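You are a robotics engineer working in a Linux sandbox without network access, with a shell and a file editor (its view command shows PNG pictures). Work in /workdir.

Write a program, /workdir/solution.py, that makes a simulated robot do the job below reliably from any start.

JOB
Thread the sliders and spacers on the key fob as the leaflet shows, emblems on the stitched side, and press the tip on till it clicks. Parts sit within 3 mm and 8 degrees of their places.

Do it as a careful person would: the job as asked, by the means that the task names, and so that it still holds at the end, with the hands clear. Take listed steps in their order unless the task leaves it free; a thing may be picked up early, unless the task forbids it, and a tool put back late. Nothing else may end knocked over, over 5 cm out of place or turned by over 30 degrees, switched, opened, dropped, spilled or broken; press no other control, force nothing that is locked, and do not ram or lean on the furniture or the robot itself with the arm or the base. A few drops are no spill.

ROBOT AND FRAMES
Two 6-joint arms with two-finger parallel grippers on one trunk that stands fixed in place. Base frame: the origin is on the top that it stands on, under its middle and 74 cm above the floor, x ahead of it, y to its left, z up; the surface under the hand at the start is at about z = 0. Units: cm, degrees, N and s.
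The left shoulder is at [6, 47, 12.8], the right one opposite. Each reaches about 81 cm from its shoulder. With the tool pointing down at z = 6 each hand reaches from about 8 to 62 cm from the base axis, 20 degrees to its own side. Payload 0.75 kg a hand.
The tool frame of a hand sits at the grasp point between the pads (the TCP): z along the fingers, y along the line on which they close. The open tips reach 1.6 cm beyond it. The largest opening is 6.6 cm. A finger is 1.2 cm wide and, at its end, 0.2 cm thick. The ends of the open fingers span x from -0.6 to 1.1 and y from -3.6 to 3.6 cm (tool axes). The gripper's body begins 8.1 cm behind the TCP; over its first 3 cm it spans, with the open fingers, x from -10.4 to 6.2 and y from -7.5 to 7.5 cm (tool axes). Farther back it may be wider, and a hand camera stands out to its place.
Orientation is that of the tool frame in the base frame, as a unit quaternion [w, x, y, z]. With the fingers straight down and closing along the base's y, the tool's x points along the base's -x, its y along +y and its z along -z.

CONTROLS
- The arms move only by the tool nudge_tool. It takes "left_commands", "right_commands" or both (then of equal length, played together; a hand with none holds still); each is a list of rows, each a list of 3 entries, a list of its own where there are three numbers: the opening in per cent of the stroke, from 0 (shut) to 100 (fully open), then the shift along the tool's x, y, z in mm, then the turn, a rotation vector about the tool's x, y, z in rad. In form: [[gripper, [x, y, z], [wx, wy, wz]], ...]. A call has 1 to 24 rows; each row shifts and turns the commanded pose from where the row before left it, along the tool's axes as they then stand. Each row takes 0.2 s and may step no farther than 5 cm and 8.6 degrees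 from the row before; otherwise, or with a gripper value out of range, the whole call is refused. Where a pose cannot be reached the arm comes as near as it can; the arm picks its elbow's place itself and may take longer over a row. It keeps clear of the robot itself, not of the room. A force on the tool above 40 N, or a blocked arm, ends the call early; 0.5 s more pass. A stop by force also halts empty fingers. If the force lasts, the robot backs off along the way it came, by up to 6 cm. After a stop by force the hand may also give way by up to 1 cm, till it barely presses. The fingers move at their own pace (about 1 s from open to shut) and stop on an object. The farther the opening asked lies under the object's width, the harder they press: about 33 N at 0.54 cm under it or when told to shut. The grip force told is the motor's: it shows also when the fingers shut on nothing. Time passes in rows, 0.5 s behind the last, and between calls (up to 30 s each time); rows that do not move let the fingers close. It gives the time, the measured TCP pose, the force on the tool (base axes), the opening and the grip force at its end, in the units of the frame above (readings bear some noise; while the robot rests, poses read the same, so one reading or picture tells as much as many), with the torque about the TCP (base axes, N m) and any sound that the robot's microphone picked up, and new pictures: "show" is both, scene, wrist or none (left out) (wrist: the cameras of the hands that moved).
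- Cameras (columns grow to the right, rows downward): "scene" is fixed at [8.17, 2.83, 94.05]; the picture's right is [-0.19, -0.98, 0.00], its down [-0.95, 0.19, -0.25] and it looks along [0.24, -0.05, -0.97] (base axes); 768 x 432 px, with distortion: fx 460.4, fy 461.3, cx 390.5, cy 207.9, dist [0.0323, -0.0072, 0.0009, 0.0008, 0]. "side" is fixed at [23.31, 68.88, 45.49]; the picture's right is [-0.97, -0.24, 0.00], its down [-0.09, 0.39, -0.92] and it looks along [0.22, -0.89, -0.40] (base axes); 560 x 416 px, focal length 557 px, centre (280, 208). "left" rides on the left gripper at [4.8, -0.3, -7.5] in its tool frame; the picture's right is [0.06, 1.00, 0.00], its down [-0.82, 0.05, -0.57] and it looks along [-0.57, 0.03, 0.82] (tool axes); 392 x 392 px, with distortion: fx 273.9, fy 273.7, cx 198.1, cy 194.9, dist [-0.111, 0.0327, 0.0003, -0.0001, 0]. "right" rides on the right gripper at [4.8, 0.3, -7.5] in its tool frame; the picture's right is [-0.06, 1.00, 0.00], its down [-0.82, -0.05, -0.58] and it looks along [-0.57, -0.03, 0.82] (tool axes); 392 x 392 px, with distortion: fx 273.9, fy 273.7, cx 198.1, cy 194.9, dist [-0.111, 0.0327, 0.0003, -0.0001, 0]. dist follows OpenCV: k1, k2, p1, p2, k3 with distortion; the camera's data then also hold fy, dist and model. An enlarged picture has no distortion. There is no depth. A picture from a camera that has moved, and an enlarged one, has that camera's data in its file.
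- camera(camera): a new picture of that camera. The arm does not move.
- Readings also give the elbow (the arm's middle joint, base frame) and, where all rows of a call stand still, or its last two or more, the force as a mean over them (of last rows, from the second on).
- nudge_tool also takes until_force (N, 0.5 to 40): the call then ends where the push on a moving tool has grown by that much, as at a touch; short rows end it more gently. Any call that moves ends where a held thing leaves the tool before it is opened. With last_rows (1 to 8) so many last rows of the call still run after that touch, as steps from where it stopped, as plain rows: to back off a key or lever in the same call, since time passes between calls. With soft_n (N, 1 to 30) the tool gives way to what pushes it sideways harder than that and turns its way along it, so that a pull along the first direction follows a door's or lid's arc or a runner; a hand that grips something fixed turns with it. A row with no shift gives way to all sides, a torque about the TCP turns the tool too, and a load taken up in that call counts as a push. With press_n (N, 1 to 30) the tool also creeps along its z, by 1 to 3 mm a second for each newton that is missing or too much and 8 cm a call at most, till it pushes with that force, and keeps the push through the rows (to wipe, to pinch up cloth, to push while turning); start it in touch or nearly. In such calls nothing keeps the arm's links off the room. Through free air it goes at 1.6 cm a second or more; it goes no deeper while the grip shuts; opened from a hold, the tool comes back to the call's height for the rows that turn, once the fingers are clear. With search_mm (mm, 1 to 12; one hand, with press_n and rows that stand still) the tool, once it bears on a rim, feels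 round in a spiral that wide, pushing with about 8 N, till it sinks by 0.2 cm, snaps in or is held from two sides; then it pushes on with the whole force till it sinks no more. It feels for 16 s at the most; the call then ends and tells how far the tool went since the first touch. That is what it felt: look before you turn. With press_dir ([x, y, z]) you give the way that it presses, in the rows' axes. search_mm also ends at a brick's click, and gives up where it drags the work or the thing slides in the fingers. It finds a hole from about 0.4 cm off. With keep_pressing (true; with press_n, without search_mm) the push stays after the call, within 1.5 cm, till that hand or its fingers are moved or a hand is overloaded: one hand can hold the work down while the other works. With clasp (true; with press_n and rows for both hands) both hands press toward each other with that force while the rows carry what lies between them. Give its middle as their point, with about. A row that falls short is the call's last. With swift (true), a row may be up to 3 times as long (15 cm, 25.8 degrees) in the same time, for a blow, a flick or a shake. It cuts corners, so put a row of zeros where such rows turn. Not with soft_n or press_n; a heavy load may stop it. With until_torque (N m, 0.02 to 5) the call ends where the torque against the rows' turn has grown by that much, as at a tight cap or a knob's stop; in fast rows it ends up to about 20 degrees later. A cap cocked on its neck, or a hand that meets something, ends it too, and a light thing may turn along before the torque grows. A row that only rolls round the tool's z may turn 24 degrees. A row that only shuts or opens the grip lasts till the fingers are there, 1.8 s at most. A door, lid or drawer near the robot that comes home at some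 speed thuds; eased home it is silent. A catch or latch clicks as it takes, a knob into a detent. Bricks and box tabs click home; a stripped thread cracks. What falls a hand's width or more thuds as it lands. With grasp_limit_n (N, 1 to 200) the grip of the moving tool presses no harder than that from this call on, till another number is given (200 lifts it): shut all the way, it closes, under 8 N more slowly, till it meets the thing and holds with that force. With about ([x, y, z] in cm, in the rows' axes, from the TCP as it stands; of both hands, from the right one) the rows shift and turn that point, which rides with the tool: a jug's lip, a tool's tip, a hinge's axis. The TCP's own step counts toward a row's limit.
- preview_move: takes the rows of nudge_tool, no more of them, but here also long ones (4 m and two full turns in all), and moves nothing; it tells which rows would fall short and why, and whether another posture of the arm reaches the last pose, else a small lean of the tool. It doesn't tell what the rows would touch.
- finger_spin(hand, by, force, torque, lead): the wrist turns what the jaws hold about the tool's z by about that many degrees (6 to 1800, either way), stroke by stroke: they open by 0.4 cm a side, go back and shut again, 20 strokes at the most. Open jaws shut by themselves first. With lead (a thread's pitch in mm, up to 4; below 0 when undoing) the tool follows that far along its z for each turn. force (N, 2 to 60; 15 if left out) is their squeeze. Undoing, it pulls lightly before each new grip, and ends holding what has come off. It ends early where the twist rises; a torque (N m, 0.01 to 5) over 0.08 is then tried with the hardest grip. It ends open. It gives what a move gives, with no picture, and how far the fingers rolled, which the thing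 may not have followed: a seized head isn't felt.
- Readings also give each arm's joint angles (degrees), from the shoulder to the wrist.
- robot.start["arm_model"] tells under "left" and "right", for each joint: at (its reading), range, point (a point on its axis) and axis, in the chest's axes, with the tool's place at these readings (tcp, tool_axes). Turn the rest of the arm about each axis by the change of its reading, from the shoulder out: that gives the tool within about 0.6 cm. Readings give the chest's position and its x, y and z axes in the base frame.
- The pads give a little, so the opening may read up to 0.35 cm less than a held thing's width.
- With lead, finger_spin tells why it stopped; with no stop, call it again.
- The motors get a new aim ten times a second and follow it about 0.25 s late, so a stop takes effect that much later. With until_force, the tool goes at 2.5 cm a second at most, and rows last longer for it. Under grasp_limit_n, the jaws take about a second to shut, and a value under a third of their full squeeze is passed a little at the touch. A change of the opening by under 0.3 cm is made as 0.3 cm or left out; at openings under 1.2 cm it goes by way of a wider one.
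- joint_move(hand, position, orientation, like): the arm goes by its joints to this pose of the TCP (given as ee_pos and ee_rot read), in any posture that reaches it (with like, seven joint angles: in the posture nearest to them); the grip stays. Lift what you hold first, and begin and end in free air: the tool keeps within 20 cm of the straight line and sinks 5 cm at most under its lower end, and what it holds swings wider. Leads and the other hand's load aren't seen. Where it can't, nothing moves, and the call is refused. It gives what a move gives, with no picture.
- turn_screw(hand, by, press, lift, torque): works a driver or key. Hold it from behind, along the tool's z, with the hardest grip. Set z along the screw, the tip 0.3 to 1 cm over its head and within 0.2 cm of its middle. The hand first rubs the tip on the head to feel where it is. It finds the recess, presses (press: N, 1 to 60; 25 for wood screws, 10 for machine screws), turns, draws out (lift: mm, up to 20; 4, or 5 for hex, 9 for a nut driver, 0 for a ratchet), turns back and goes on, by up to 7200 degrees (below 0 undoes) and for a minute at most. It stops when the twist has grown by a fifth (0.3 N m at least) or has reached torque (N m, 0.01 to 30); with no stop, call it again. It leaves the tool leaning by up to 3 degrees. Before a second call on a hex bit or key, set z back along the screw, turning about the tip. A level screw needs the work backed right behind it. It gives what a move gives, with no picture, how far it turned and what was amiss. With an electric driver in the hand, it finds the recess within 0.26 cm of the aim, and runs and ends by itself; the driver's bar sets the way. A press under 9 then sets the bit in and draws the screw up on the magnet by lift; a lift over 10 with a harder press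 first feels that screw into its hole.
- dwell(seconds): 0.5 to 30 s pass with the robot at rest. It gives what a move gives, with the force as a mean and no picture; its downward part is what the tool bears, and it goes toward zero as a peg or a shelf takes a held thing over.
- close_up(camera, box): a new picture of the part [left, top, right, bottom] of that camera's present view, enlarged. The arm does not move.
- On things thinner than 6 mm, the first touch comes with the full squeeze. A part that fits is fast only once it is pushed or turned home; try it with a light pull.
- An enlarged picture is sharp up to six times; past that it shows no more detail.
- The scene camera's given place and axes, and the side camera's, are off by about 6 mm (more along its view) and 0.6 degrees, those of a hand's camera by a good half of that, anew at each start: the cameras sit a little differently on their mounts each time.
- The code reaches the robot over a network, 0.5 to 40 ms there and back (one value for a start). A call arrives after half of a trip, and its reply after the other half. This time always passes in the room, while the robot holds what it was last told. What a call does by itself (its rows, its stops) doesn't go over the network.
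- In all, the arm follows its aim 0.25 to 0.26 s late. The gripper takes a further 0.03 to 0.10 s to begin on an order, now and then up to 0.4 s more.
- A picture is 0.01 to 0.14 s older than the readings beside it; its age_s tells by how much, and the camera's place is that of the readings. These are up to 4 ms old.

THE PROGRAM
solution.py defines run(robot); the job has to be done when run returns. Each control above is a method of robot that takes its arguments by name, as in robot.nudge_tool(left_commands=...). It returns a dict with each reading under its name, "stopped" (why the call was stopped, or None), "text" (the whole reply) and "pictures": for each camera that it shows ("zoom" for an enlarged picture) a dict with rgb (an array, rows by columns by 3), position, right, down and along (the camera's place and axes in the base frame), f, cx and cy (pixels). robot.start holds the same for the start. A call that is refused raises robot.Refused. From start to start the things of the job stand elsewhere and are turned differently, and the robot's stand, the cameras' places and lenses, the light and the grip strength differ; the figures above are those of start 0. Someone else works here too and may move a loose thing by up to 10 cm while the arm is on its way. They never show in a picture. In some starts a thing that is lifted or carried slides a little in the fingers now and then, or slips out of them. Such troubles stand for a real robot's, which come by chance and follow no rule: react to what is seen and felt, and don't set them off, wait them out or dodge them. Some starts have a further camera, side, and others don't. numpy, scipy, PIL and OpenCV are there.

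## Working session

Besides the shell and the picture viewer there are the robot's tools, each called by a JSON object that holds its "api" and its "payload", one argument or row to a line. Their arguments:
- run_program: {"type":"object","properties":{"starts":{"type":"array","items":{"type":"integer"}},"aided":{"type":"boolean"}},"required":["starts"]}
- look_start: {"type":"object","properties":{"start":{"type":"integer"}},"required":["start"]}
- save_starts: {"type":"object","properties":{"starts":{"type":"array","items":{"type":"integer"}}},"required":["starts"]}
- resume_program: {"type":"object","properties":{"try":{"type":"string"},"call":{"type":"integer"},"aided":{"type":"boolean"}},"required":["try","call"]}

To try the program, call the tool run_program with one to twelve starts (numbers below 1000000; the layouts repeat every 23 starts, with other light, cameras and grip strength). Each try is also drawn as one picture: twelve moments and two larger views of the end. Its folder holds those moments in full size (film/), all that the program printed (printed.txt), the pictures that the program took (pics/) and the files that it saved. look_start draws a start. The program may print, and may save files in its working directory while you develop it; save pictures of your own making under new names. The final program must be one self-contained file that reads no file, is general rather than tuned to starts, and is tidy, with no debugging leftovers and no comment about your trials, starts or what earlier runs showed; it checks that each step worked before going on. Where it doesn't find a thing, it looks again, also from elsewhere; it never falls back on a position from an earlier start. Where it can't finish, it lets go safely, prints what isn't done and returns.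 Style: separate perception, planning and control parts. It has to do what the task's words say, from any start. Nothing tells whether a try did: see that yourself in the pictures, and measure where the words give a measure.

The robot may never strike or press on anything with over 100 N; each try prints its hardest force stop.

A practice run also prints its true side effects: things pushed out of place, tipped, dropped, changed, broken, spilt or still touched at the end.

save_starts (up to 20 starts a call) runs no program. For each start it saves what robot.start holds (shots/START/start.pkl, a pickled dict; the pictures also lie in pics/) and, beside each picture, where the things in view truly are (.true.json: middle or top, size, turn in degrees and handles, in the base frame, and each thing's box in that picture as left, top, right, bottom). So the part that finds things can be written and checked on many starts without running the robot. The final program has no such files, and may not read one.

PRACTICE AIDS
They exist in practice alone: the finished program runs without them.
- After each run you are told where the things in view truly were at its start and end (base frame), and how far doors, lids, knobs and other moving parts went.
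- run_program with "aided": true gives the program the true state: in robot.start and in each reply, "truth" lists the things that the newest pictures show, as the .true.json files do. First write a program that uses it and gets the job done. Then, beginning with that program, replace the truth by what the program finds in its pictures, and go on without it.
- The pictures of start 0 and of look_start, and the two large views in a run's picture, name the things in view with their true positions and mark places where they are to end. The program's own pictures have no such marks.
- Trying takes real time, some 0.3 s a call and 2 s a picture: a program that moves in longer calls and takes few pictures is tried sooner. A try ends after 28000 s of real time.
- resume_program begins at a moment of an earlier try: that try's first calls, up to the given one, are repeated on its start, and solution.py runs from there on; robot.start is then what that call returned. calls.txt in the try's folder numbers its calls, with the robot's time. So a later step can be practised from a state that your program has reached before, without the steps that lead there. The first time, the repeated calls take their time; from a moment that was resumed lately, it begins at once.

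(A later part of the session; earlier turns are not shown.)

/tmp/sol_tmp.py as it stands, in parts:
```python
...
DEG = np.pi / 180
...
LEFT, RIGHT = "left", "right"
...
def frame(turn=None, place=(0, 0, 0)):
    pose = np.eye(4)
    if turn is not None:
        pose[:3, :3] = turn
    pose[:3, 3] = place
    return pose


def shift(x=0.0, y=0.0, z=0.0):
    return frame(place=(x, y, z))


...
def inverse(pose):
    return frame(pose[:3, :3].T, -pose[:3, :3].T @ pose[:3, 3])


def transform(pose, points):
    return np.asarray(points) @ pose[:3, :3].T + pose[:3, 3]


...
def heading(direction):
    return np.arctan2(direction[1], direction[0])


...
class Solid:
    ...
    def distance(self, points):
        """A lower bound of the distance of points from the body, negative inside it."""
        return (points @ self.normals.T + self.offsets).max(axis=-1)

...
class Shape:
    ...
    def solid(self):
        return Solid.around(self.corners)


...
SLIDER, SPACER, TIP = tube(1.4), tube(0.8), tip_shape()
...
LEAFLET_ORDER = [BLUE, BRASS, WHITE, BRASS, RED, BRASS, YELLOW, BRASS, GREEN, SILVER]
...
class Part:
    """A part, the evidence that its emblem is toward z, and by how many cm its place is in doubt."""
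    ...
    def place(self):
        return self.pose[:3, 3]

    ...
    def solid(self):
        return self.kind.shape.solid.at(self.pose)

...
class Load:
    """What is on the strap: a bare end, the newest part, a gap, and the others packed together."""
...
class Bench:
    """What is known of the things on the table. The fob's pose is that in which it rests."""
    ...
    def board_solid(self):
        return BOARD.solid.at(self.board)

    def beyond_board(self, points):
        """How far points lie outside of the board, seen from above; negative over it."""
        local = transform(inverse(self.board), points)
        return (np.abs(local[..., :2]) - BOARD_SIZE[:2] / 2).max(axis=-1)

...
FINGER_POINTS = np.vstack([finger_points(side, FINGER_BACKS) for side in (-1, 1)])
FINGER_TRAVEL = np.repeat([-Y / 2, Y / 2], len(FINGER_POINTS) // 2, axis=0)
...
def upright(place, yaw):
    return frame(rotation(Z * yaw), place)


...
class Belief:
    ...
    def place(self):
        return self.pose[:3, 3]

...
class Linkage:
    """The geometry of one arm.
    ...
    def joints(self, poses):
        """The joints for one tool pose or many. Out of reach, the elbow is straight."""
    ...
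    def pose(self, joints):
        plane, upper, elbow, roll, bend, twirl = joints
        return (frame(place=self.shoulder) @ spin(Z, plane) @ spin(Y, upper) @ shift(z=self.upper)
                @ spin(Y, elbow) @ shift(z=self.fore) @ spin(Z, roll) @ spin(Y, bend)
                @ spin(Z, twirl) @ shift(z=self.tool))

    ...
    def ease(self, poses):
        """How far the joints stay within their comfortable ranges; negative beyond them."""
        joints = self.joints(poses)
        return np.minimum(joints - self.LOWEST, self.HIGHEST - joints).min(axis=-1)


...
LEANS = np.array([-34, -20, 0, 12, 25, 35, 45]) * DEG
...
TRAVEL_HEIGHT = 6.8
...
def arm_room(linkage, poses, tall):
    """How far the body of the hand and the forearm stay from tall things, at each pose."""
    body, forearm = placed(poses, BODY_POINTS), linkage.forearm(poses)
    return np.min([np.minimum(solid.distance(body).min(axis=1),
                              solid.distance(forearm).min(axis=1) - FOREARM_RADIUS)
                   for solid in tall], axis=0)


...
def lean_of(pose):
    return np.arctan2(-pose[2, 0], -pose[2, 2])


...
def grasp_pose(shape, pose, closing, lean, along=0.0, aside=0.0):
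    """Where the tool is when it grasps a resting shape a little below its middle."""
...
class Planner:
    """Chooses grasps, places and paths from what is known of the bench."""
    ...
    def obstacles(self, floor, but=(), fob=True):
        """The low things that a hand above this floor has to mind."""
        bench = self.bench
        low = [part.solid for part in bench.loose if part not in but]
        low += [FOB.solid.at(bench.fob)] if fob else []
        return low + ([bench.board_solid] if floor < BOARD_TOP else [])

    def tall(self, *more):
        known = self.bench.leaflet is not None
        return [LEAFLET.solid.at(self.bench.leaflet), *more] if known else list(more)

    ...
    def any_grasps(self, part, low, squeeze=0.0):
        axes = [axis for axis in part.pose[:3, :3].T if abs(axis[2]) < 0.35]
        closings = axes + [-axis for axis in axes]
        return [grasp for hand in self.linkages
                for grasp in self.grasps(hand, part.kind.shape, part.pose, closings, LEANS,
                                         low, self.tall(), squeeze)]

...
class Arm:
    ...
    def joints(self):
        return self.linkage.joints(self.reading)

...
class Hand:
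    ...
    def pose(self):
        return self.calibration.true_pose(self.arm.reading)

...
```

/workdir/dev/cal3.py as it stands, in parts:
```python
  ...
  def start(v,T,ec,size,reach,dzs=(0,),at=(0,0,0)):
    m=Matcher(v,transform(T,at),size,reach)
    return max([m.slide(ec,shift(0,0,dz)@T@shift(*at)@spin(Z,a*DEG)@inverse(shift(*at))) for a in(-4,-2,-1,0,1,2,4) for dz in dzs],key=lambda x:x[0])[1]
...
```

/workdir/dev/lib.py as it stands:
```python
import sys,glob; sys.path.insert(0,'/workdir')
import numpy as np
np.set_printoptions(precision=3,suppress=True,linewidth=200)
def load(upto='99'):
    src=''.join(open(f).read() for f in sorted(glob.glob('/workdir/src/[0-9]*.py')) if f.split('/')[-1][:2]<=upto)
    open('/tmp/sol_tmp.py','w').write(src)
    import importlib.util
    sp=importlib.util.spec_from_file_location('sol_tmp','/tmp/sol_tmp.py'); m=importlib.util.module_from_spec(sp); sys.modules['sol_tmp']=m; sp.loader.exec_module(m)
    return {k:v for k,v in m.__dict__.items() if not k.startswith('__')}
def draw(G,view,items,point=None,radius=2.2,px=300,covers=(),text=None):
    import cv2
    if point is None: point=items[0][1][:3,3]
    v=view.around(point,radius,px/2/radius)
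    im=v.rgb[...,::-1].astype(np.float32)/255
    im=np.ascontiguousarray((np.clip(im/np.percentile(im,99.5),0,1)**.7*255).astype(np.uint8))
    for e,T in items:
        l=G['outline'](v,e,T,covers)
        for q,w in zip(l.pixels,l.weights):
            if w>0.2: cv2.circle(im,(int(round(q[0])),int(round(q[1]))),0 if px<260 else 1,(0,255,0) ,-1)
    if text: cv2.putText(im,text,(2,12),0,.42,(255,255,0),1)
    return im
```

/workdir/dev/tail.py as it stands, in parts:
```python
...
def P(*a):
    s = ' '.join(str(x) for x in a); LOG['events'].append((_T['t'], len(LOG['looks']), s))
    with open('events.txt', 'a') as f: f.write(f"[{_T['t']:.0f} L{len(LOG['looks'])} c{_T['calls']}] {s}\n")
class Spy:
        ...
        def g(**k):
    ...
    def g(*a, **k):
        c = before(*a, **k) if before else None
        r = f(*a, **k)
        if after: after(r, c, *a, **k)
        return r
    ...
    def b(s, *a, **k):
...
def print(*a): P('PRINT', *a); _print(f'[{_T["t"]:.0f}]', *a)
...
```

View /workdir/runs/020_start248/film.png

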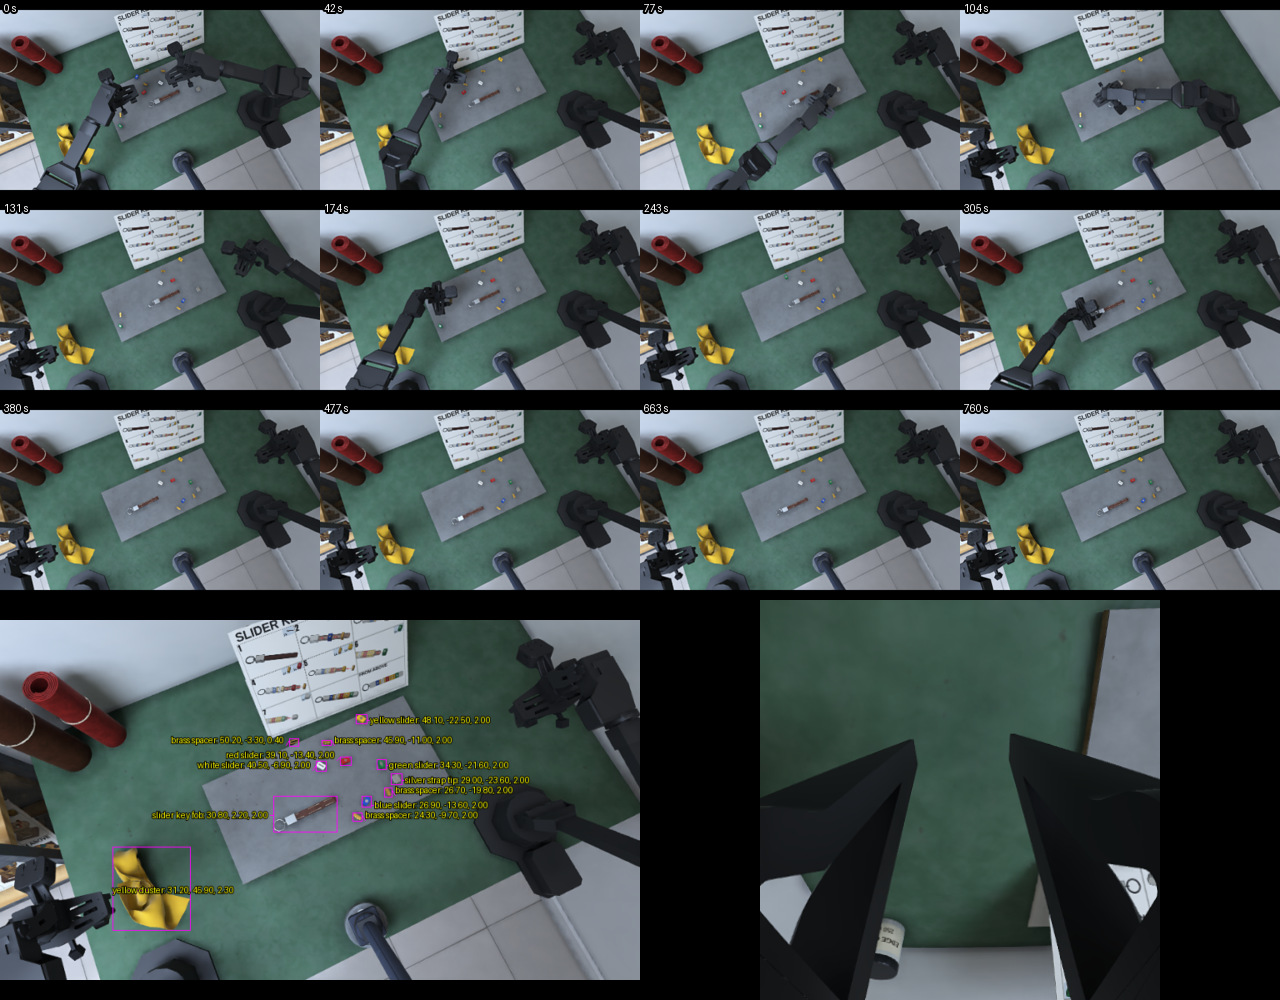

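```bash
cd /workdir; awk -F'[][ ]' '$2<=315' runs/020_start248/events.txt | grep -v "settle\|learn\|emblem\| load . bare" | cut -c1-170 | head -120; cat dev/t4.py
```

```text
[1 L1 c2] fingers 0.99 [ 0.31 -0.08 -0.23]
[3 L2 c4] fingers 1.0 [ 0.29  0.08 -0.07]
[3 L2 c4] SURVEY
[11 L2 c18]    find fob 0.92
[11 L2 c18]   load 0 fob [ 32.57 -12.67   1.95] 91.2 board [35.41 -5.18  0.7 ]
[11 L2 c18]    blue slider [48.96  4.58  1.95] up [ 0. -0.  1.] ev 0.3
[11 L2 c18]    brass spacer [46.13 -9.62  1.95] up [-0.  0.  1.] ev 0.0
[11 L2 c18]    white slider [40.63 -5.6   1.95] up [-0. -0.  1.] ev 0.3
[11 L2 c18]    brass spacer [43.18  2.04  1.95] up [-0.  0.  1.] ev 0.0
[11 L2 c18]    red slider [39.54  4.49  1.95] up [0. 0. 1.] ev 0.3
[11 L2 c18]    brass spacer [50.33 -1.86  0.4 ] up [-1. -0.  0.] ev 0.0
[11 L2 c18]    yellow slider [ 48.35 -21.07   1.95] up [-0. -0.  1.] ev 0.3
[11 L2 c18]    brass spacer [33.52 20.01  1.94] up [ 0. -0.  1.] ev 0.0
[11 L2 c18]    green slider [28.39 22.1   1.95] up [-0.  0.  1.] ev 0.3
[11 L2 c18]    silver tip [ 29.23 -22.38   1.96] up [-0.  0.  1.] ev 0.0
[11 L2 c18] LAY_OUT blue slider left 25>25 [48.96  4.58  1.95] [ 26.8  -12.35   1.95]
[11 L2 c18] APPROACH left lean 25 open 2.8 cost 0.0 blue slider [48.96  4.58  1.95]
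[11 L2 c18] CALIBRATE left
[30 L3 c21] bench from above 0.87 [-0.06 -1.69 -0.05] [-0.3 -1.8 -2. ]
[37 L4 c24]    sight blue slider merit 12.4 share 0.99 [-0.07 -0.32  0.19] [-0.6 -0.6 -1.2] reach 1.4
[37 L4 c24] TAKE left lean 25 open 2.8 cost 0.0 blue slider [48.95  4.55  1.95]
[41 L4 c27]    close 1.4 1.31 30.1
[42 L5 c29]    track 0.95 len 10.2 [0.   0.07 0.13] [ 0.8 -0.5 -0. ] chi 0.7
[42 L5 c29] SET_DOWN left
[55 L6 c41]    sight blue slider merit 12.2 share 0.98 [ 0.05 -0.06 -0.19] [-1.1 -0.9  0.2] reach 1.8
[55 L6 c41] LAY_OUT brass spacer left 12>10 [43.18  2.04  1.95] [24.22 -8.4   1.95]
[55 L6 c41] APPROACH left lean 12 open 3.7 cost 0.0 brass spacer [43.18  2.04  1.95]
[60 L7 c45]    sight brass spacer merit 14.6 share 0.97 [ 0.04 -0.04 -0.04] [ 0.7  0.4 -0.7] reach 1.4
[60 L7 c45] TAKE left lean 10 open 3.7 cost 0.0 brass spacer [43.18  2.03  1.95]
[66 L7 c52]    close 2.3 2.21 29.4
[68 L8 c54]    track 0.98 len 7.3 [ 0.05 -0.   -0.02] [-0.1  0.5  0. ] chi 0.1
[68 L8 c54] SET_DOWN left
[79 L9 c65]    sight brass spacer merit 12.7 share 0.95 [ 0.07 -0.18 -0.24] [-5.7 -3.3  0.2] reach 1.6
[79 L9 c65] LAY_OUT red slider right -20>-19 [39.54  4.49  1.95] [ 39.29 -12.11   1.95]
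[79 L9 c65] APPROACH right lean -20 open 3.7 cost 0.0 red slider [39.54  4.49  1.95]
[86 L9 c68] CALIBRATE right
[92 L10 c72] bench from above 0.81 [-0.6  -1.58  0.03] [-0.7  0.7 -1.5]
[103 L11 c76]    sight red slider merit 11.5 share 0.99 [ 0.06 -0.15  0.02] [-0.2  0.6 -0.3] reach 1.4
[103 L11 c76] TAKE right lean -19 open 3.7 cost 0.0 red slider [39.54  4.47  1.95]
[109 L11 c82]    close 2.3 2.24 30.1
[110 L12 c84]    track 0.98 len 8.8 [0.03 0.01 0.11] [ 0.4 -0.3 -0.3] chi 0.4
[110 L12 c84] SET_DOWN right
[123 L13 c95]    sight red slider merit 10.8 share 0.98 [-0.04  0.06  0.01] [ 0.1  0.5 -0.4] reach 1.5
[123 L13 c95] LAY_OUT brass spacer left 25>27 [33.52 20.01  1.94] [46.56  0.03  1.95]
[123 L13 c95] APPROACH left lean 25 open 3.7 cost 0.0 brass spacer [33.52 20.01  1.94]
[140 L14 c102]    sight brass spacer merit -1.9 share 0.28 [ 1.56 -2.22  0.18] [ -0.7   1.4 -83.4] reach 1.7
[140 L14 c102] PRINT Looking again, as the brass spacer is not where it was.
[140 L14 c102] SURVEY
[146 L14 c115]    find fob 0.92
[146 L14 c115]   load 0 fob [ 32.56 -12.67   1.95] 91.2 board [35.41 -5.18  0.7 ]
[146 L14 c115]    blue slider [ 27.04 -12.38   1.95] up [-0. -0.  1.] ev 1.77
[146 L14 c115]    brass spacer [50.33 -1.86  0.4 ] up [-1. -0.  0.] ev 0.0
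[146 L14 c115]    white slider [40.63 -5.6   1.95] up [-0. -0.  1.] ev 0.6
[146 L14 c115]    brass spacer [46.13 -9.62  1.95] up [-0.  0.  1.] ev 0.0
[146 L14 c115]    red slider [ 39.29 -12.08   1.95] up [ 0. -0.  1.] ev 1.73
[146 L14 c115]    brass spacer [24.4  -8.49  1.95] up [-0. -0.  1.] ev 0.0
[146 L14 c115]    yellow slider [ 48.34 -21.07   1.95] up [-0. -0.  1.] ev 0.6
[146 L14 c115]    brass spacer [36.87 12.09  1.95] up [-0. -0.  1.] ev 0.0
[146 L14 c115]    green slider [28.39 22.1   1.95] up [-0.  0.  1.] ev 0.6
[146 L14 c115]    silver tip [ 29.23 -22.37   1.96] up [-0.  0.  1.] ev 0.0
[146 L14 c115] LAY_OUT brass spacer left 25>25 [36.87 12.09  1.95] [46.56  0.03  1.95]
[146 L14 c115] APPROACH left lean 25 open 3.7 cost 0.0 brass spacer [36.87 12.09  1.95]
[166 L15 c118]    sight brass spacer merit 13.8 share 0.96 [ 0.06  0.03 -0.02] [-0.1  0.3 -0.2] reach 1.4
[166 L15 c118] TAKE left lean 25 open 3.7 cost 0.0 brass spacer [36.88 12.09  1.95]
[172 L15 c124]    close 2.3 2.24 30.4
[173 L16 c126]    track 0.98 len 7.5 [ 0.05 -0.02  0.13] [ 0.1 -0.7 -0. ] chi 0.7
[173 L16 c126] SET_DOWN left
[182 L17 c134]    sight brass spacer merit 14.9 share 0.97 [ 0.07 -0.05  0.11] [-0.8  0.7 -1. ] reach 1.4
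[182 L17 c134] LAY_OUT brass spacer right 25>25 [46.62 -0.04  1.95] [ 26.91 -18.35   1.95]
[182 L17 c134] APPROACH right lean 25 open 3.7 cost 0.0 brass spacer [46.62 -0.04  1.95]
[193 L18 c140]    sight brass spacer merit 12.8 share 0.97 [ 0.19  0.19 -0.13] [-0.9  0.7  0.9] reach 1.4
[193 L18 c140] TAKE right lean 25 open 3.7 cost 0.0 brass spacer [46.66 -0.01  1.95]
[198 L18 c144]    close 2.3 2.24 30.0
[199 L19 c146]    track 0.99 len 7.5 [0.03 0.01 0.1 ] [0.1 0.6 0.1] chi 0.5
[199 L19 c146] SET_DOWN right
[211 L20 c154]    sight brass spacer merit 14.1 share 0.98 [-0.02  0.12  0.  ] [-1.   0.7  0.1] reach 1.7
[211 L20 c154] LAY_OUT green slider left 35>35 [28.39 22.1   1.95] [46.56  0.03  1.95]
[211 L20 c154] APPROACH left lean 35 open 2.8 cost 0.0 green slider [28.39 22.1   1.95]
[223 L21 c160]    sight green slider merit 12.3 share 0.99 [ 0.   -0.01  0.17] [ 1.9  0.1 -0.7] reach 1.4
[223 L21 c160] TAKE left lean 35 open 2.8 cost 0.0 green slider [28.38 22.1   1.95]
[227 L21 c163]    close 1.4 1.34 30.0
[228 L22 c165]    track 0.94 len 7.9 [0.   0.04 0.1 ] [ 0.2 -0.8 -0.5] chi 0.6
[228 L22 c165] SET_DOWN left
[238 L23 c173]    sight green slider merit 9.7 share 0.97 [ 0.18 -0.06  0.1 ] [ 1.6 -0.7  0.2] reach 1.8
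[238 L23 c173] LAY_OUT green slider right 25>25 [46.71 -0.03  1.95] [ 34.45 -20.2    1.95]
[238 L23 c173] APPROACH right lean 25 open 3.7 cost 0.0 green slider [46.71 -0.03  1.95]
[249 L24 c179]    sight green slider merit 15.1 share 0.86 [ 0.13  0.01 -0.02] [0.5 1.2 1.5] reach 1.4
[249 L24 c179] TAKE right lean 25 open 3.7 cost 0.0 green slider [46.74 -0.02  1.95]
[256 L24 c187]    close 2.3 2.24 29.9
[258 L25 c189]    track 0.92 len 12.2 [-0.07 -0.    0.12] [ 0.3 -0.1 -0. ] chi 0.7
[258 L25 c189] SET_DOWN right
[269 L26 c198]    sight green slider merit 16.9 share 0.94 [0.04 0.05 0.1 ] [0.3 1.1 0.1] reach 1.6
[269 L26 c198] MOVE_FOB
[269 L26 c198] HOLD_FOB
[281 L27 c204]    track 0.89 len 27.9 [ 0.37 -0.12 -0.11] [-0.9 -0.6  0.4] chi 0.7
[286 L28 c209]    track 0.88 len 25.8 [-0.02  0.04 -0.  ] [-0.5 -0.  -0.1] chi 0.1
[292 L28 c214]    close 2.2 2.21 30.2
[294 L29 c217]    track 0.8 len 20.2 [-0.05 -0.11 -0.02] [-0.4  0.2 -0.6] chi 1.5
[294 L29 c217] FREE_FOB
[294 L29 c217] SET_DOWN left
[301 L30 c223]    track 0.82 len 20.1 [ 0.05 -0.14 -0.02] [-0.5  0.1 -0.3] chi 2.0
[305 L30 c225] SURVEY
[311 L30 c238]    find fob 0.91
[311 L30 c238]   load 0 fob [31.01 -3.45  1.98] 90.7 board [35.41 -5.18  0.7 ]
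[311 L30 c238]    blue slider [ 27.04 -12.38   1.95] up [-0. -0.  1.] ev 2.07
[311 L30 c238]    brass spacer [46.13 -9.62  1.95] up [-0.  0.  1.] ev 0.0
[311 L30 c238]    white slider [40.63 -5.6   1.95] up [-0. -0.  1.] ev 0.9
[311 L30 c238]    brass spacer [ 26.94 -18.58   1.95] up [ 0. -0.  1.] ev 0.0
[311 L30 c238]    red slider [ 39.3  -12.08   1.95] up [-0.  0.  1.] ev 2.03
[311 L30 c238]    brass spacer [50.33 -1.86  0.4 ] up [-1. -0.  0.] ev 0.0
[311 L30 c238]    yellow slider [ 48.35 -21.07   1.95] up [-0. -0.  1.] ev 0.9
[311 L30 c238]    brass spacer [24.4  -8.48  1.95] up [-0. -0.  1.] ev 0.0
[311 L30 c238]    green slider [ 34.53 -20.3    1.95] up [-0. -0.  1.] ev 3.26
[311 L30 c238]    silver tip [ 29.24 -22.38   1.96] up [-0. -0.  1.] ev 0.0
[311 L30 c238] PRINT Looking again, as the brass spacer cannot be grasped.
[311 L30 c238] SURVEY
[311 L30 c248]    find fob 0.91
[311 L30 c248]   load 0 fob [31.01 -3.45  1.98] 90.6 board [35.41 -5.18  0.7 ]
[311 L30 c248]    blue slider [ 27.04 -12.38   1.95] up [-0. -0.  1.] ev 2.37
[311 L30 c248]    brass spacer [24.4  -8.48  1.95] up [-0. -0.  1.] ev 0.0
from lib import *
G=load('40'); globals().update(G)
import pickle,json,time,kin
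def bench_of(s):
    tr=json.load(open(f'shots/{s}/pics/000_scene.true.json'))['things']; b=Bench(); K={k.name.split()[0]:k for k in LEAFLET_ORDER}
    for t in tr:
        n=t['name']
        if 'board' in n: b.board=upright(t['centre'],(t['yaw']+90)*DEG)
        elif 'leaflet' in n: b.leaflet=upright(np.r_[t['centre'][:2],0],(t['yaw']+90)*DEG)@shift(-9.65)
        elif 'slider key' in n: b.fob=upright(np.r_[t['centre'][:2],1.95],t['yaw']*DEG)@shift(-8.9)
        elif 'duster' not in n and n.split()[0] in K:
            k=K[n.split()[0]]; h=np.ptp(t['foot_top_z']); T=upright(t['centre'],t['yaw']*DEG)
            if k is SILVER: T=T@spin(Z,np.pi)
            elif t['tilt']>80: T=T@(spin(X,np.pi/2) if h>2 else spin(Y,np.pi/2))
            elif t['tilt']>5: T=T@spin(X,t['tilt']*DEG)
            T[2,3]+=t['foot_top_z'][0]-transform(T,k.shape.corners)[:,2].min()
            b.loose.append(Part(k,T))
    return b
if __name__=='__main__':
  st=pickle.load(open('shots/0/start.pkl','rb')); L={h:Linkage(st,h) for h in (LEFT,RIGHT)}
  for h in L: print(L[h].joints(kin.pose(st,h))/DEG, st[h+'_joint angles'],gap(L[h].pose(L[h].joints(kin.pose(st,h))),kin.pose(st,h)))
  for s in [int(a) for a in sys.argv[1:]] or range(23):
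    b=bench_of(s); P=Planner(L,b); t0=time.time(); hold=P.holding_solids(); g=P.fob_grasp(b.fob,P.obstacles(BOARD_TOP,fob=False)); out=[]
    tc=hand_costs(L[RIGHT],P.threading_poses(b.fob),3.3,BOARD_TOP,[],P.tall(*hold))
    for it in range(30):
        todo=[p for p in b.loose if p in P.in_the_lane(b.fob) or not P.threading_grasp(p,hold)]
        if not todo: break
        m=P.move(todo[0])
        if m is None: out.append('NONE '+todo[0].kind.name+str(todo[0].place)); b.loose.remove(todo[0]); continue
        out.append(f"{m.part.kind.name[:3]}:{m.grasp.hand[0]}{lean_of(m.grasp.pose)/DEG:.0f}>{lean_of(m.release)/DEG:.0f}({m.grasp.cost:.1f},{m.cost:.1f})"); m.part.pose=m.rest
    print(s,len(b.loose),'by',round(b.board[1,3]),'hold',g and round(g.cost,1),'thr',tc.max().round(1),' '.join(out),round(time.time()-t0,1))
```

```bash
cd /workdir; cat > dev/pl.py <<'EOF'
import sys,glob,pickle,time; sys.path.insert(0,'/workdir/dev')
from lib import *; G=load('40'); globals().update(G)
KIND={k.name:k for k in LEAFLET_ORDER}
st=pickle.load(open('/workdir/shots/0/start.pkl','rb')); LK={h:Linkage(st,h) for h in (LEFT,RIGHT)}
def bench_from(d):
    ld=d['load']; return Bench(d['board'],d['leaflet'],d['fob'],[Part(KIND[n],p,e,o) for n,p,e,o in d['loose']],Load(tuple(KIND[n] for n in ld[0]),ld[1],ld[2]))
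EOF
cat > /tmp/x.py <<'EOF'
from pl import *
L=pickle.load(open('/workdir/runs/020_start248/log.pkl','rb'))['looks']; b=bench_from(L[25]['bench']); P=Planner(LK,b)
print(b.leaflet[:3,3],heading(b.leaflet[:3,0])/DEG,b.board[:3,3],heading(b.board[:3,0])/DEG)
p=[p for p in b.loose if p.place[2]<1][0]; print(p.pose, b.beyond_board(p.solid.corners))
low=P.obstacles(0,[p]); 
for sq in (0,.4): print(sq,[(g.hand,round(lean_of(g.pose)/DEG),round(g.width,1),round(g.cost,1)) for g in P.any_grasps(p,low,sq)])
for hand in LK:
  for c in (p.pose[:3,1],-p.pose[:3,1]):
    for lean in LEANS:
      for along in (-.15,.15):
        T=grasp_pose(SPACER,p.pose,c,lean,along); f=transform(T,FINGER_POINTS+3.2*FINGER_TRAVEL)
        e=LK[hand].ease(T)/DEG
        if e>-8 and abs(lean)<.5: print(hand,c.round(1),round(lean/DEG),along,'ease',round(e),round(LK[hand].ease(shift(z=TRAVEL_HEIGHT)@T)/DEG),'board',b.board_solid.distance(f).min().round(2),'leaf fing',P.tall()[0].distance(f).min().round(2),'arm',arm_room(LK[hand],T[None],P.tall()).round(2),LK[hand].joints(T)/DEG)
EOF
cd dev; PYTHONPATH=. python3 /tmp/x.py
```

```text
Traceback (most recent call last):
  File "/tmp/x.py", line 1, in <module>
    from pl import *
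  File "/workdir/dev/pl.py", line 2, in <module>
    from lib import *; G=load('40'); globals().update(G)
                         ~~~~^^^^^^
  File "/workdir/dev/lib.py", line 8, in load
    sp=importlib.util.spec_from_file_location('sol_tmp','/tmp/sol_tmp.py'); m=importlib.util.module_from_spec(sp); sys.modules['sol_tmp']=m; sp.loader.exec_module(m)
                                                                                                                                             ~~~~~~~~~~~~~~~~~~~~~^^^
  File "/tmp/sol_tmp.py", line 16, in <module>
    import cv2
ModuleNotFoundError: No module named 'cv2'
```

```bash
cd /workdir/dev; cp /tmp/x.py x.py; python3 x.py
```

```text
[ 53.107 -16.936   0.484] -1.675188367127708 [35.41  -5.182  0.7  ] 1.0945419818433273
[[ 0.002  0.125  0.992 50.333]
 [-0.001  0.992 -0.125 -1.857]
 [-1.    -0.     0.002  0.401]
 [ 0.     0.     0.     1.   ]] [0.274 1.363 0.604 1.693 0.275 1.364 0.606 1.694]
0 []
0.4 []
right [ 0.1  1.  -0. ] 25 -0.15 ease -1 -13 board -0.29 leaf fing 2.2 arm [4.16] [ 52.355  69.333  27.472 -22.62   71.342  64.585]
right [ 0.1  1.  -0. ] 25 0.15 ease 1 -11 board -0.52 leaf fing 2.47 arm [4.42] [ 52.609  68.734  28.646 -22.744  70.909  65.065]
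right [-0.1 -1.   0. ] -20 -0.15 ease -5 -28 board -0.48 leaf fing 2.41 arm [5.17] [  51.589   71.19    22.937  -17.563   75.863 -118.434]
right [-0.1 -1.   0. ] -20 0.15 ease -7 -28 board -0.23 leaf fing 2.15 arm [4.91] [  51.341   71.963   21.414  -17.466   76.503 -118.91 ]
```

```bash
cd /workdir/dev; cat > x.py <<'EOF'
from pl import *
m=st['arm_model']['right']; print(m['at'],m['range']); l=LK['right']; print(l.shoulder,l.upper,l.fore,l.tool); print(st['right_joint angles'], l.joints(frame(Rotation.from_quat(np.roll(st['right_ee_rot'],-1)).as_matrix(),st['right_ee_pos']))/DEG)
import json
for s in range(23):
    tr=json.load(open(f'/workdir/shots/{s}/pics/000_scene.true.json'))['things']
    b=[t for t in tr if 'board' in t['name']][0]; B=upright(b['centre'],(b['yaw']+90)*DEG); lf=[t for t in tr if 'leaflet' in t['name']][0]
    o=[]
    for t in tr:
        if any(w in t['name'] for w in ('slider','spacer')) and 'key' not in t['name'] and t['foot_top_z'][0]<1:
            p=transform(inverse(B),t['centre']); o.append(f"{t['name'][:3]} {p[0]-14:.1f},{p[1]:.0f} y{t['centre'][1]:.0f} yaw{t['yaw']-b['yaw']:.0f} t{t['tilt']:.0f} h{t['foot_top_z'][1]:.1f}")
    print(s,np.round(b['centre'][:2],1),round(b['yaw']+90),'leaf',np.round(lf['centre'][:2]),round(lf['yaw']+90),o)
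EOF
python3 x.py; grep -h "short" ../runs/0[12]*/events.txt | cut -c1-250 | head
```

```text
[50.88, 10.03, 0.0, 77.88, 0.04, 93.0, 50.49] [[-175.0, 175.0], [-104.0, 70.0], [0.0, 0.0], [2.0, 178.0], [-175.0, 175.0], [-105.0, 126.0], [-175.0, 175.0]]
[  6.02 -47.01  12.82] 30.590523042275695 29.99672982176557 19.972443516004745
[50.9, 10.0, 0.0, 77.9, 0.0, 93.0, 50.5] [50.902 21.254 66.702  0.007 92.939 50.444]
0 [35.5 -8.5] 0 leaf [65. -3.] 0 ['blu 1.6,-10 y-19 yaw4 t0 h1.1', 'bra 1.4,-5 y-13 yaw15 t90 h0.8']
1 [35.7  2.2] 0 leaf [66. -2.] -3 []
2 [35.5  1.5] 0 leaf [66. -1.] -5 ['whi 1.5,5 y7 yaw-16 t90 h2.3', 'bra 1.1,-9 y-7 yaw-65 t0 h1.1']
3 [35.5  1.5] 0 leaf [66.  1.] -2 ['bra 1.7,1 y2 yaw163 t0 h1.1']
4 [35.3  1.8] -2 leaf [66. -0.] -3 ['whi 1.7,8 y10 yaw16 t90 h2.3', 'red 1.6,15 y16 yaw124 t90 h1.4']
5 [35.5 -8.5] 0 leaf [67. -9.] 0 ['bra 1.7,20 y11 yaw-76 t90 h0.8', 'bra 1.1,11 y2 yaw266 t0 h1.1', 'yel 1.7,-3 y-12 yaw46 t0 h1.1']
6 [34.2  7.6] -5 leaf [67.  1.] 4 ['yel 0.8,4 y11 yaw270 t90 h1.4']
7 [33.8  2.2] -1 leaf [67. -1.] 0 []
8 [35.   4.6] -2 leaf [62. 13.] -2 []
9 [35.6  5.3] 1 leaf [64.  4.] 1 ['bra 1.4,10 y16 yaw7 t90 h0.8']
10 [33.9 -2. ] -3 leaf [66. -3.] -3 []
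11 [35.5 -3.5] 0 leaf [66.  8.] 6 ['whi 1.8,-5 y-8 yaw147 t0 h1.1', 'red 1.9,6 y2 yaw119 t0 h1.1']
12 [35.5  1.5] 0 leaf [64.  6.] 2 ['bra 1.6,4 y5 yaw-3 t0 h1.1']
13 [35.5  1.5] 0 leaf [66. -6.] -6 ['bra 1.2,-17 y-16 yaw0 t39 h2.3', 'red 1.5,-14 y-13 yaw108 t0 h1.1']
14 [35.5  6.5] 0 leaf [66. 11.] 4 ['bra 1.8,-11 y-4 yaw-60 t0 h1.1']
15 [35.5 -8.5] 0 leaf [66. -5.] -1 ['red 0.9,-21 y-29 yaw0 t49 h2.5']
16 [34.3 -1.1] -1 leaf [ 65. -10.] 0 []
17 [34.4  1.8] -1 leaf [66. -8.] 5 ['bra 2.9,6 y8 yaw92 t0 h1.1', 'yel 1.0,-4 y-3 yaw100 t0 h1.1']
18 [35.3 -6.5] 1 leaf [ 62. -19.] -2 ['bra 1.0,3 y-3 yaw261 t90 h0.8']
19 [34.7  9.9] 0 leaf [66.  5.] 5 ['blu 2.8,-10 y-1 yaw250 t0 h1.1', 'whi 1.2,18 y28 yaw-2 t90 h2.3']
20 [34.3  7.8] -1 leaf [68. 11.] 2 ['red 3.1,-20 y-13 yaw-78 t0 h1.1']
21 [33.6  9.8] -6 leaf [66.  6.] -4 []
22 [35.6 12.5] 0 leaf [66. 19.] 4 ['blu 1.1,-7 y5 yaw80 t0 h1.1']
[204 L25 c160]   SLIDE short 0.35 dz 0.01 part [-1.66 -0.14  0.29] F [ 3. -6. 17.] left [  7.97 -31.8    3.03] Fl [0. 1. 3.]
[207 L26 c162]   SLIDE short 0.9 dz 0.02 part [-0.89 -0.41  0.35] F [-15.   6.  16.] left [  8.17 -31.83   3.13] Fl [1. 0. 3.]
[210 L27 c164]   SLIDE short -0.19 dz -0.21 part [-2.38  0.5  -0.06] F [ 9. -7.  4.] left [  7.82 -31.92   3.15] Fl [0. 1. 4.]
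[219 L30 c174]   SLIDE short 0.6 dz 0.01 part [-1.83 -0.26 -0.05] F [-5. -0. 13.] left [  7.99 -31.87   3.14] Fl [ 1. -0.  4.]
[223 L31 c176]   SLIDE short 0.68 dz 0.0 part [-0.61 -0.63 -0.08] F [-17.   8.  11.] left [  7.91 -31.92   3.09] Fl [ 1. -0.  5.]
[226 L32 c178]   SLIDE short -0.08 dz -0.22 part [-2.22  0.16  0.55] F [ 9. -7. -1.] left [  8.04 -31.92   3.01] Fl [0. 0. 5.]
[236 L35 c188]   SLIDE short -0.04 dz -0.17 part [-1.33 -0.3   0.02] F [-9.  6.  4.] left [  7.96 -31.94   3.07] Fl [0. 0. 4.]
[238 L36 c190]   SLIDE short 0.61 dz -0.18 part [-0.55 -0.38 -0.07] F [-14.   8.   7.] left [  7.94 -31.96   3.06] Fl [2. 0. 4.]
[242 L37 c192]   SLIDE short -0.03 dz -0.4 part [-2.19  0.26  0.04] F [10. -8. -3.] left [  7.95 -32.01   3.06] Fl [1. 1. 4.]
[249 L40 c200]   SLIDE short 0.03 dz 0.02 part [-1.3  -0.24 -0.12] F [-8.  6.  1.] left [  7.92 -32.     3.17] Fl [0. 0. 4.]
```

```bash
cd /workdir/dev; cat > x.py <<'EOF'
import pickle,glob,numpy as np
np.set_printoptions(precision=0,suppress=True,linewidth=200)
for d in sorted(glob.glob('/workdir/runs/01[89]_*')+glob.glob('/workdir/runs/020_*')):
    M=pickle.load(open(d+'/log.pkl','rb'))['moves']; q=np.array([m['q1'] for m in M])*180/np.pi; e=np.array([m['q1']-m['a1'] for m in M])*180/np.pi
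    F=np.array([m['F'] for m in M]); k=np.linalg.norm(F,axis=1).argmax()
    print(d[-12:],'min',q.min(0)[1:],'max',q.max(0)[1:],'off',np.abs(e).max(0),'Fmax',F[k],M[k]['tag'])
EOF
python3 x.py
```

```text
s/018_start1 min [ -19.   21.  -65.   30. -141.] max [ 65. 115.  42.  96. 153.] off [2. 2. 2. 1. 1. 2.] Fmax [ 12. -20.   3.] set_down
/018_start10 min [ -20.   33.  -66.   26. -144.] max [ 62. 126.  69. 104. 152.] off [2. 2. 2. 1. 1. 2.] Fmax [  6. -23.  -0.] set_down
/018_start12 min [ -24.   28.  -71.   29. -141.] max [ 63. 119.  38. 103. 149.] off [1. 2. 2. 1. 1. 1.] Fmax [-14.  16.  -2.] approach
s/018_start7 min [ -22.   39.  -74.   28. -149.] max [ 57. 119.  41. 104. 150.] off [1. 2. 2. 1. 1. 1.] Fmax [11. 18.  3.] calibrate
019_start230 min [ -20.   29.  -67.   23. -156.] max [ 62. 130.  58. 104. 139.] off [1. 2. 2. 2. 1. 2.] Fmax [11. 25.  1.] approach
019_start232 min [ -22.   31.  -80.   30. -143.] max [ 63. 124.  44. 100. 153.] off [2. 2. 2. 1. 1. 2.] Fmax [18. 16.  6.] take
019_start233 min [ -20.   23.  -71.   27. -145.] max [ 65. 119.  49.  96. 152.] off [2. 2. 2. 1. 1. 2.] Fmax [ 13. -19.   0.] set_down
019_start234 min [ -22.   24.  -86.   28. -138.] max [ 63. 117.  41. 107. 152.] off [1. 3. 2. 1. 1. 1.] Fmax [14. 22.  4.] calibrate
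019_start235 min [ -22.   30.  -59.   24. -130.] max [ 63. 134.  55. 107. 139.] off [2. 2. 2. 1. 1. 2.] Fmax [-15.  18.  -3.] calibrate
019_start236 min [ -20.    4.  -73.   24. -132.] max [ 74. 118.  50. 111. 147.] off [2. 2. 3. 2. 1. 2.] Fmax [-20.  16.  -2.] take
020_start238 min [ -20.   26.  -75.   30. -138.] max [ 62. 119.  41. 108. 143.] off [2. 3. 2. 2. 1. 2.] Fmax [ 16. -19.   0.] set_down
020_start239 min [ -22.   33.  -71.   28. -138.] max [ 61. 126.  37. 107. 141.] off [2. 2. 3. 1. 2. 2.] Fmax [  8. -24.  -2.] set_down
020_start241 min [ -21.   20.  -60.   28. -158.] max [ 68. 122.  44.  93. 150.] off [1. 3. 3. 2. 2. 2.] Fmax [19. 20.  2.] take
020_start243 min [ -23.   27.  -68.   28. -166.] max [ 61. 116.  54. 103. 145.] off [2. 2. 2. 1. 1. 2.] Fmax [20. 15. -1.] take
020_start244 min [ -22.   31.  -71.   33. -137.] max [ 63. 125.  31. 106. 110.] off [2. 2. 2. 1. 1. 2.] Fmax [20. 21. -1.] calibrate
020_start245 min [ -19.   36.  -56.   28. -157.] max [ 59. 128.  63. 109. 138.] off [2. 2. 1. 1. 1. 1.] Fmax [ 10. -16.   1.] calibrate
020_start246 min [ -20.   39.  -67.   31. -157.] max [ 58. 120.  54.  96. 148.] off [1. 2. 1. 1. 1. 2.] Fmax [-8. 17. -2.] set_down
020_start247 min [ -22.   24.  -75.   30. -141.] max [ 60. 116.  43. 109. 151.] off [2. 2. 2. 2. 1. 2.] Fmax [-12. -16.  -3.] calibrate
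020_start248 min [ -22.   29.  -79.   25. -150.] max [ 62. 123.  46.  95. 140.] off [2. 2. 2. 1. 1. 2.] Fmax [15. 14.  1.] approach
020_start249 min [ -20.   19.  -74.   29. -135.] max [ 60. 122.  40. 115. 160.] off [2. 2. 2. 2. 2. 2.] Fmax [-10. -17.  -1.] approach
020_start250 min [ -22.   25.  -73.   26. -137.] max [ 58. 131.  55. 111. 150.] off [2. 2. 2. 2. 1. 2.] Fmax [ -7. -21.  -3.] approach
020_start251 min [ -19.   26.  -70.   21. -153.] max [ 62. 119.  43. 102. 116.] off [2. 2. 2. 1. 1. 2.] Fmax [11. 22.  2.] calibrate
```

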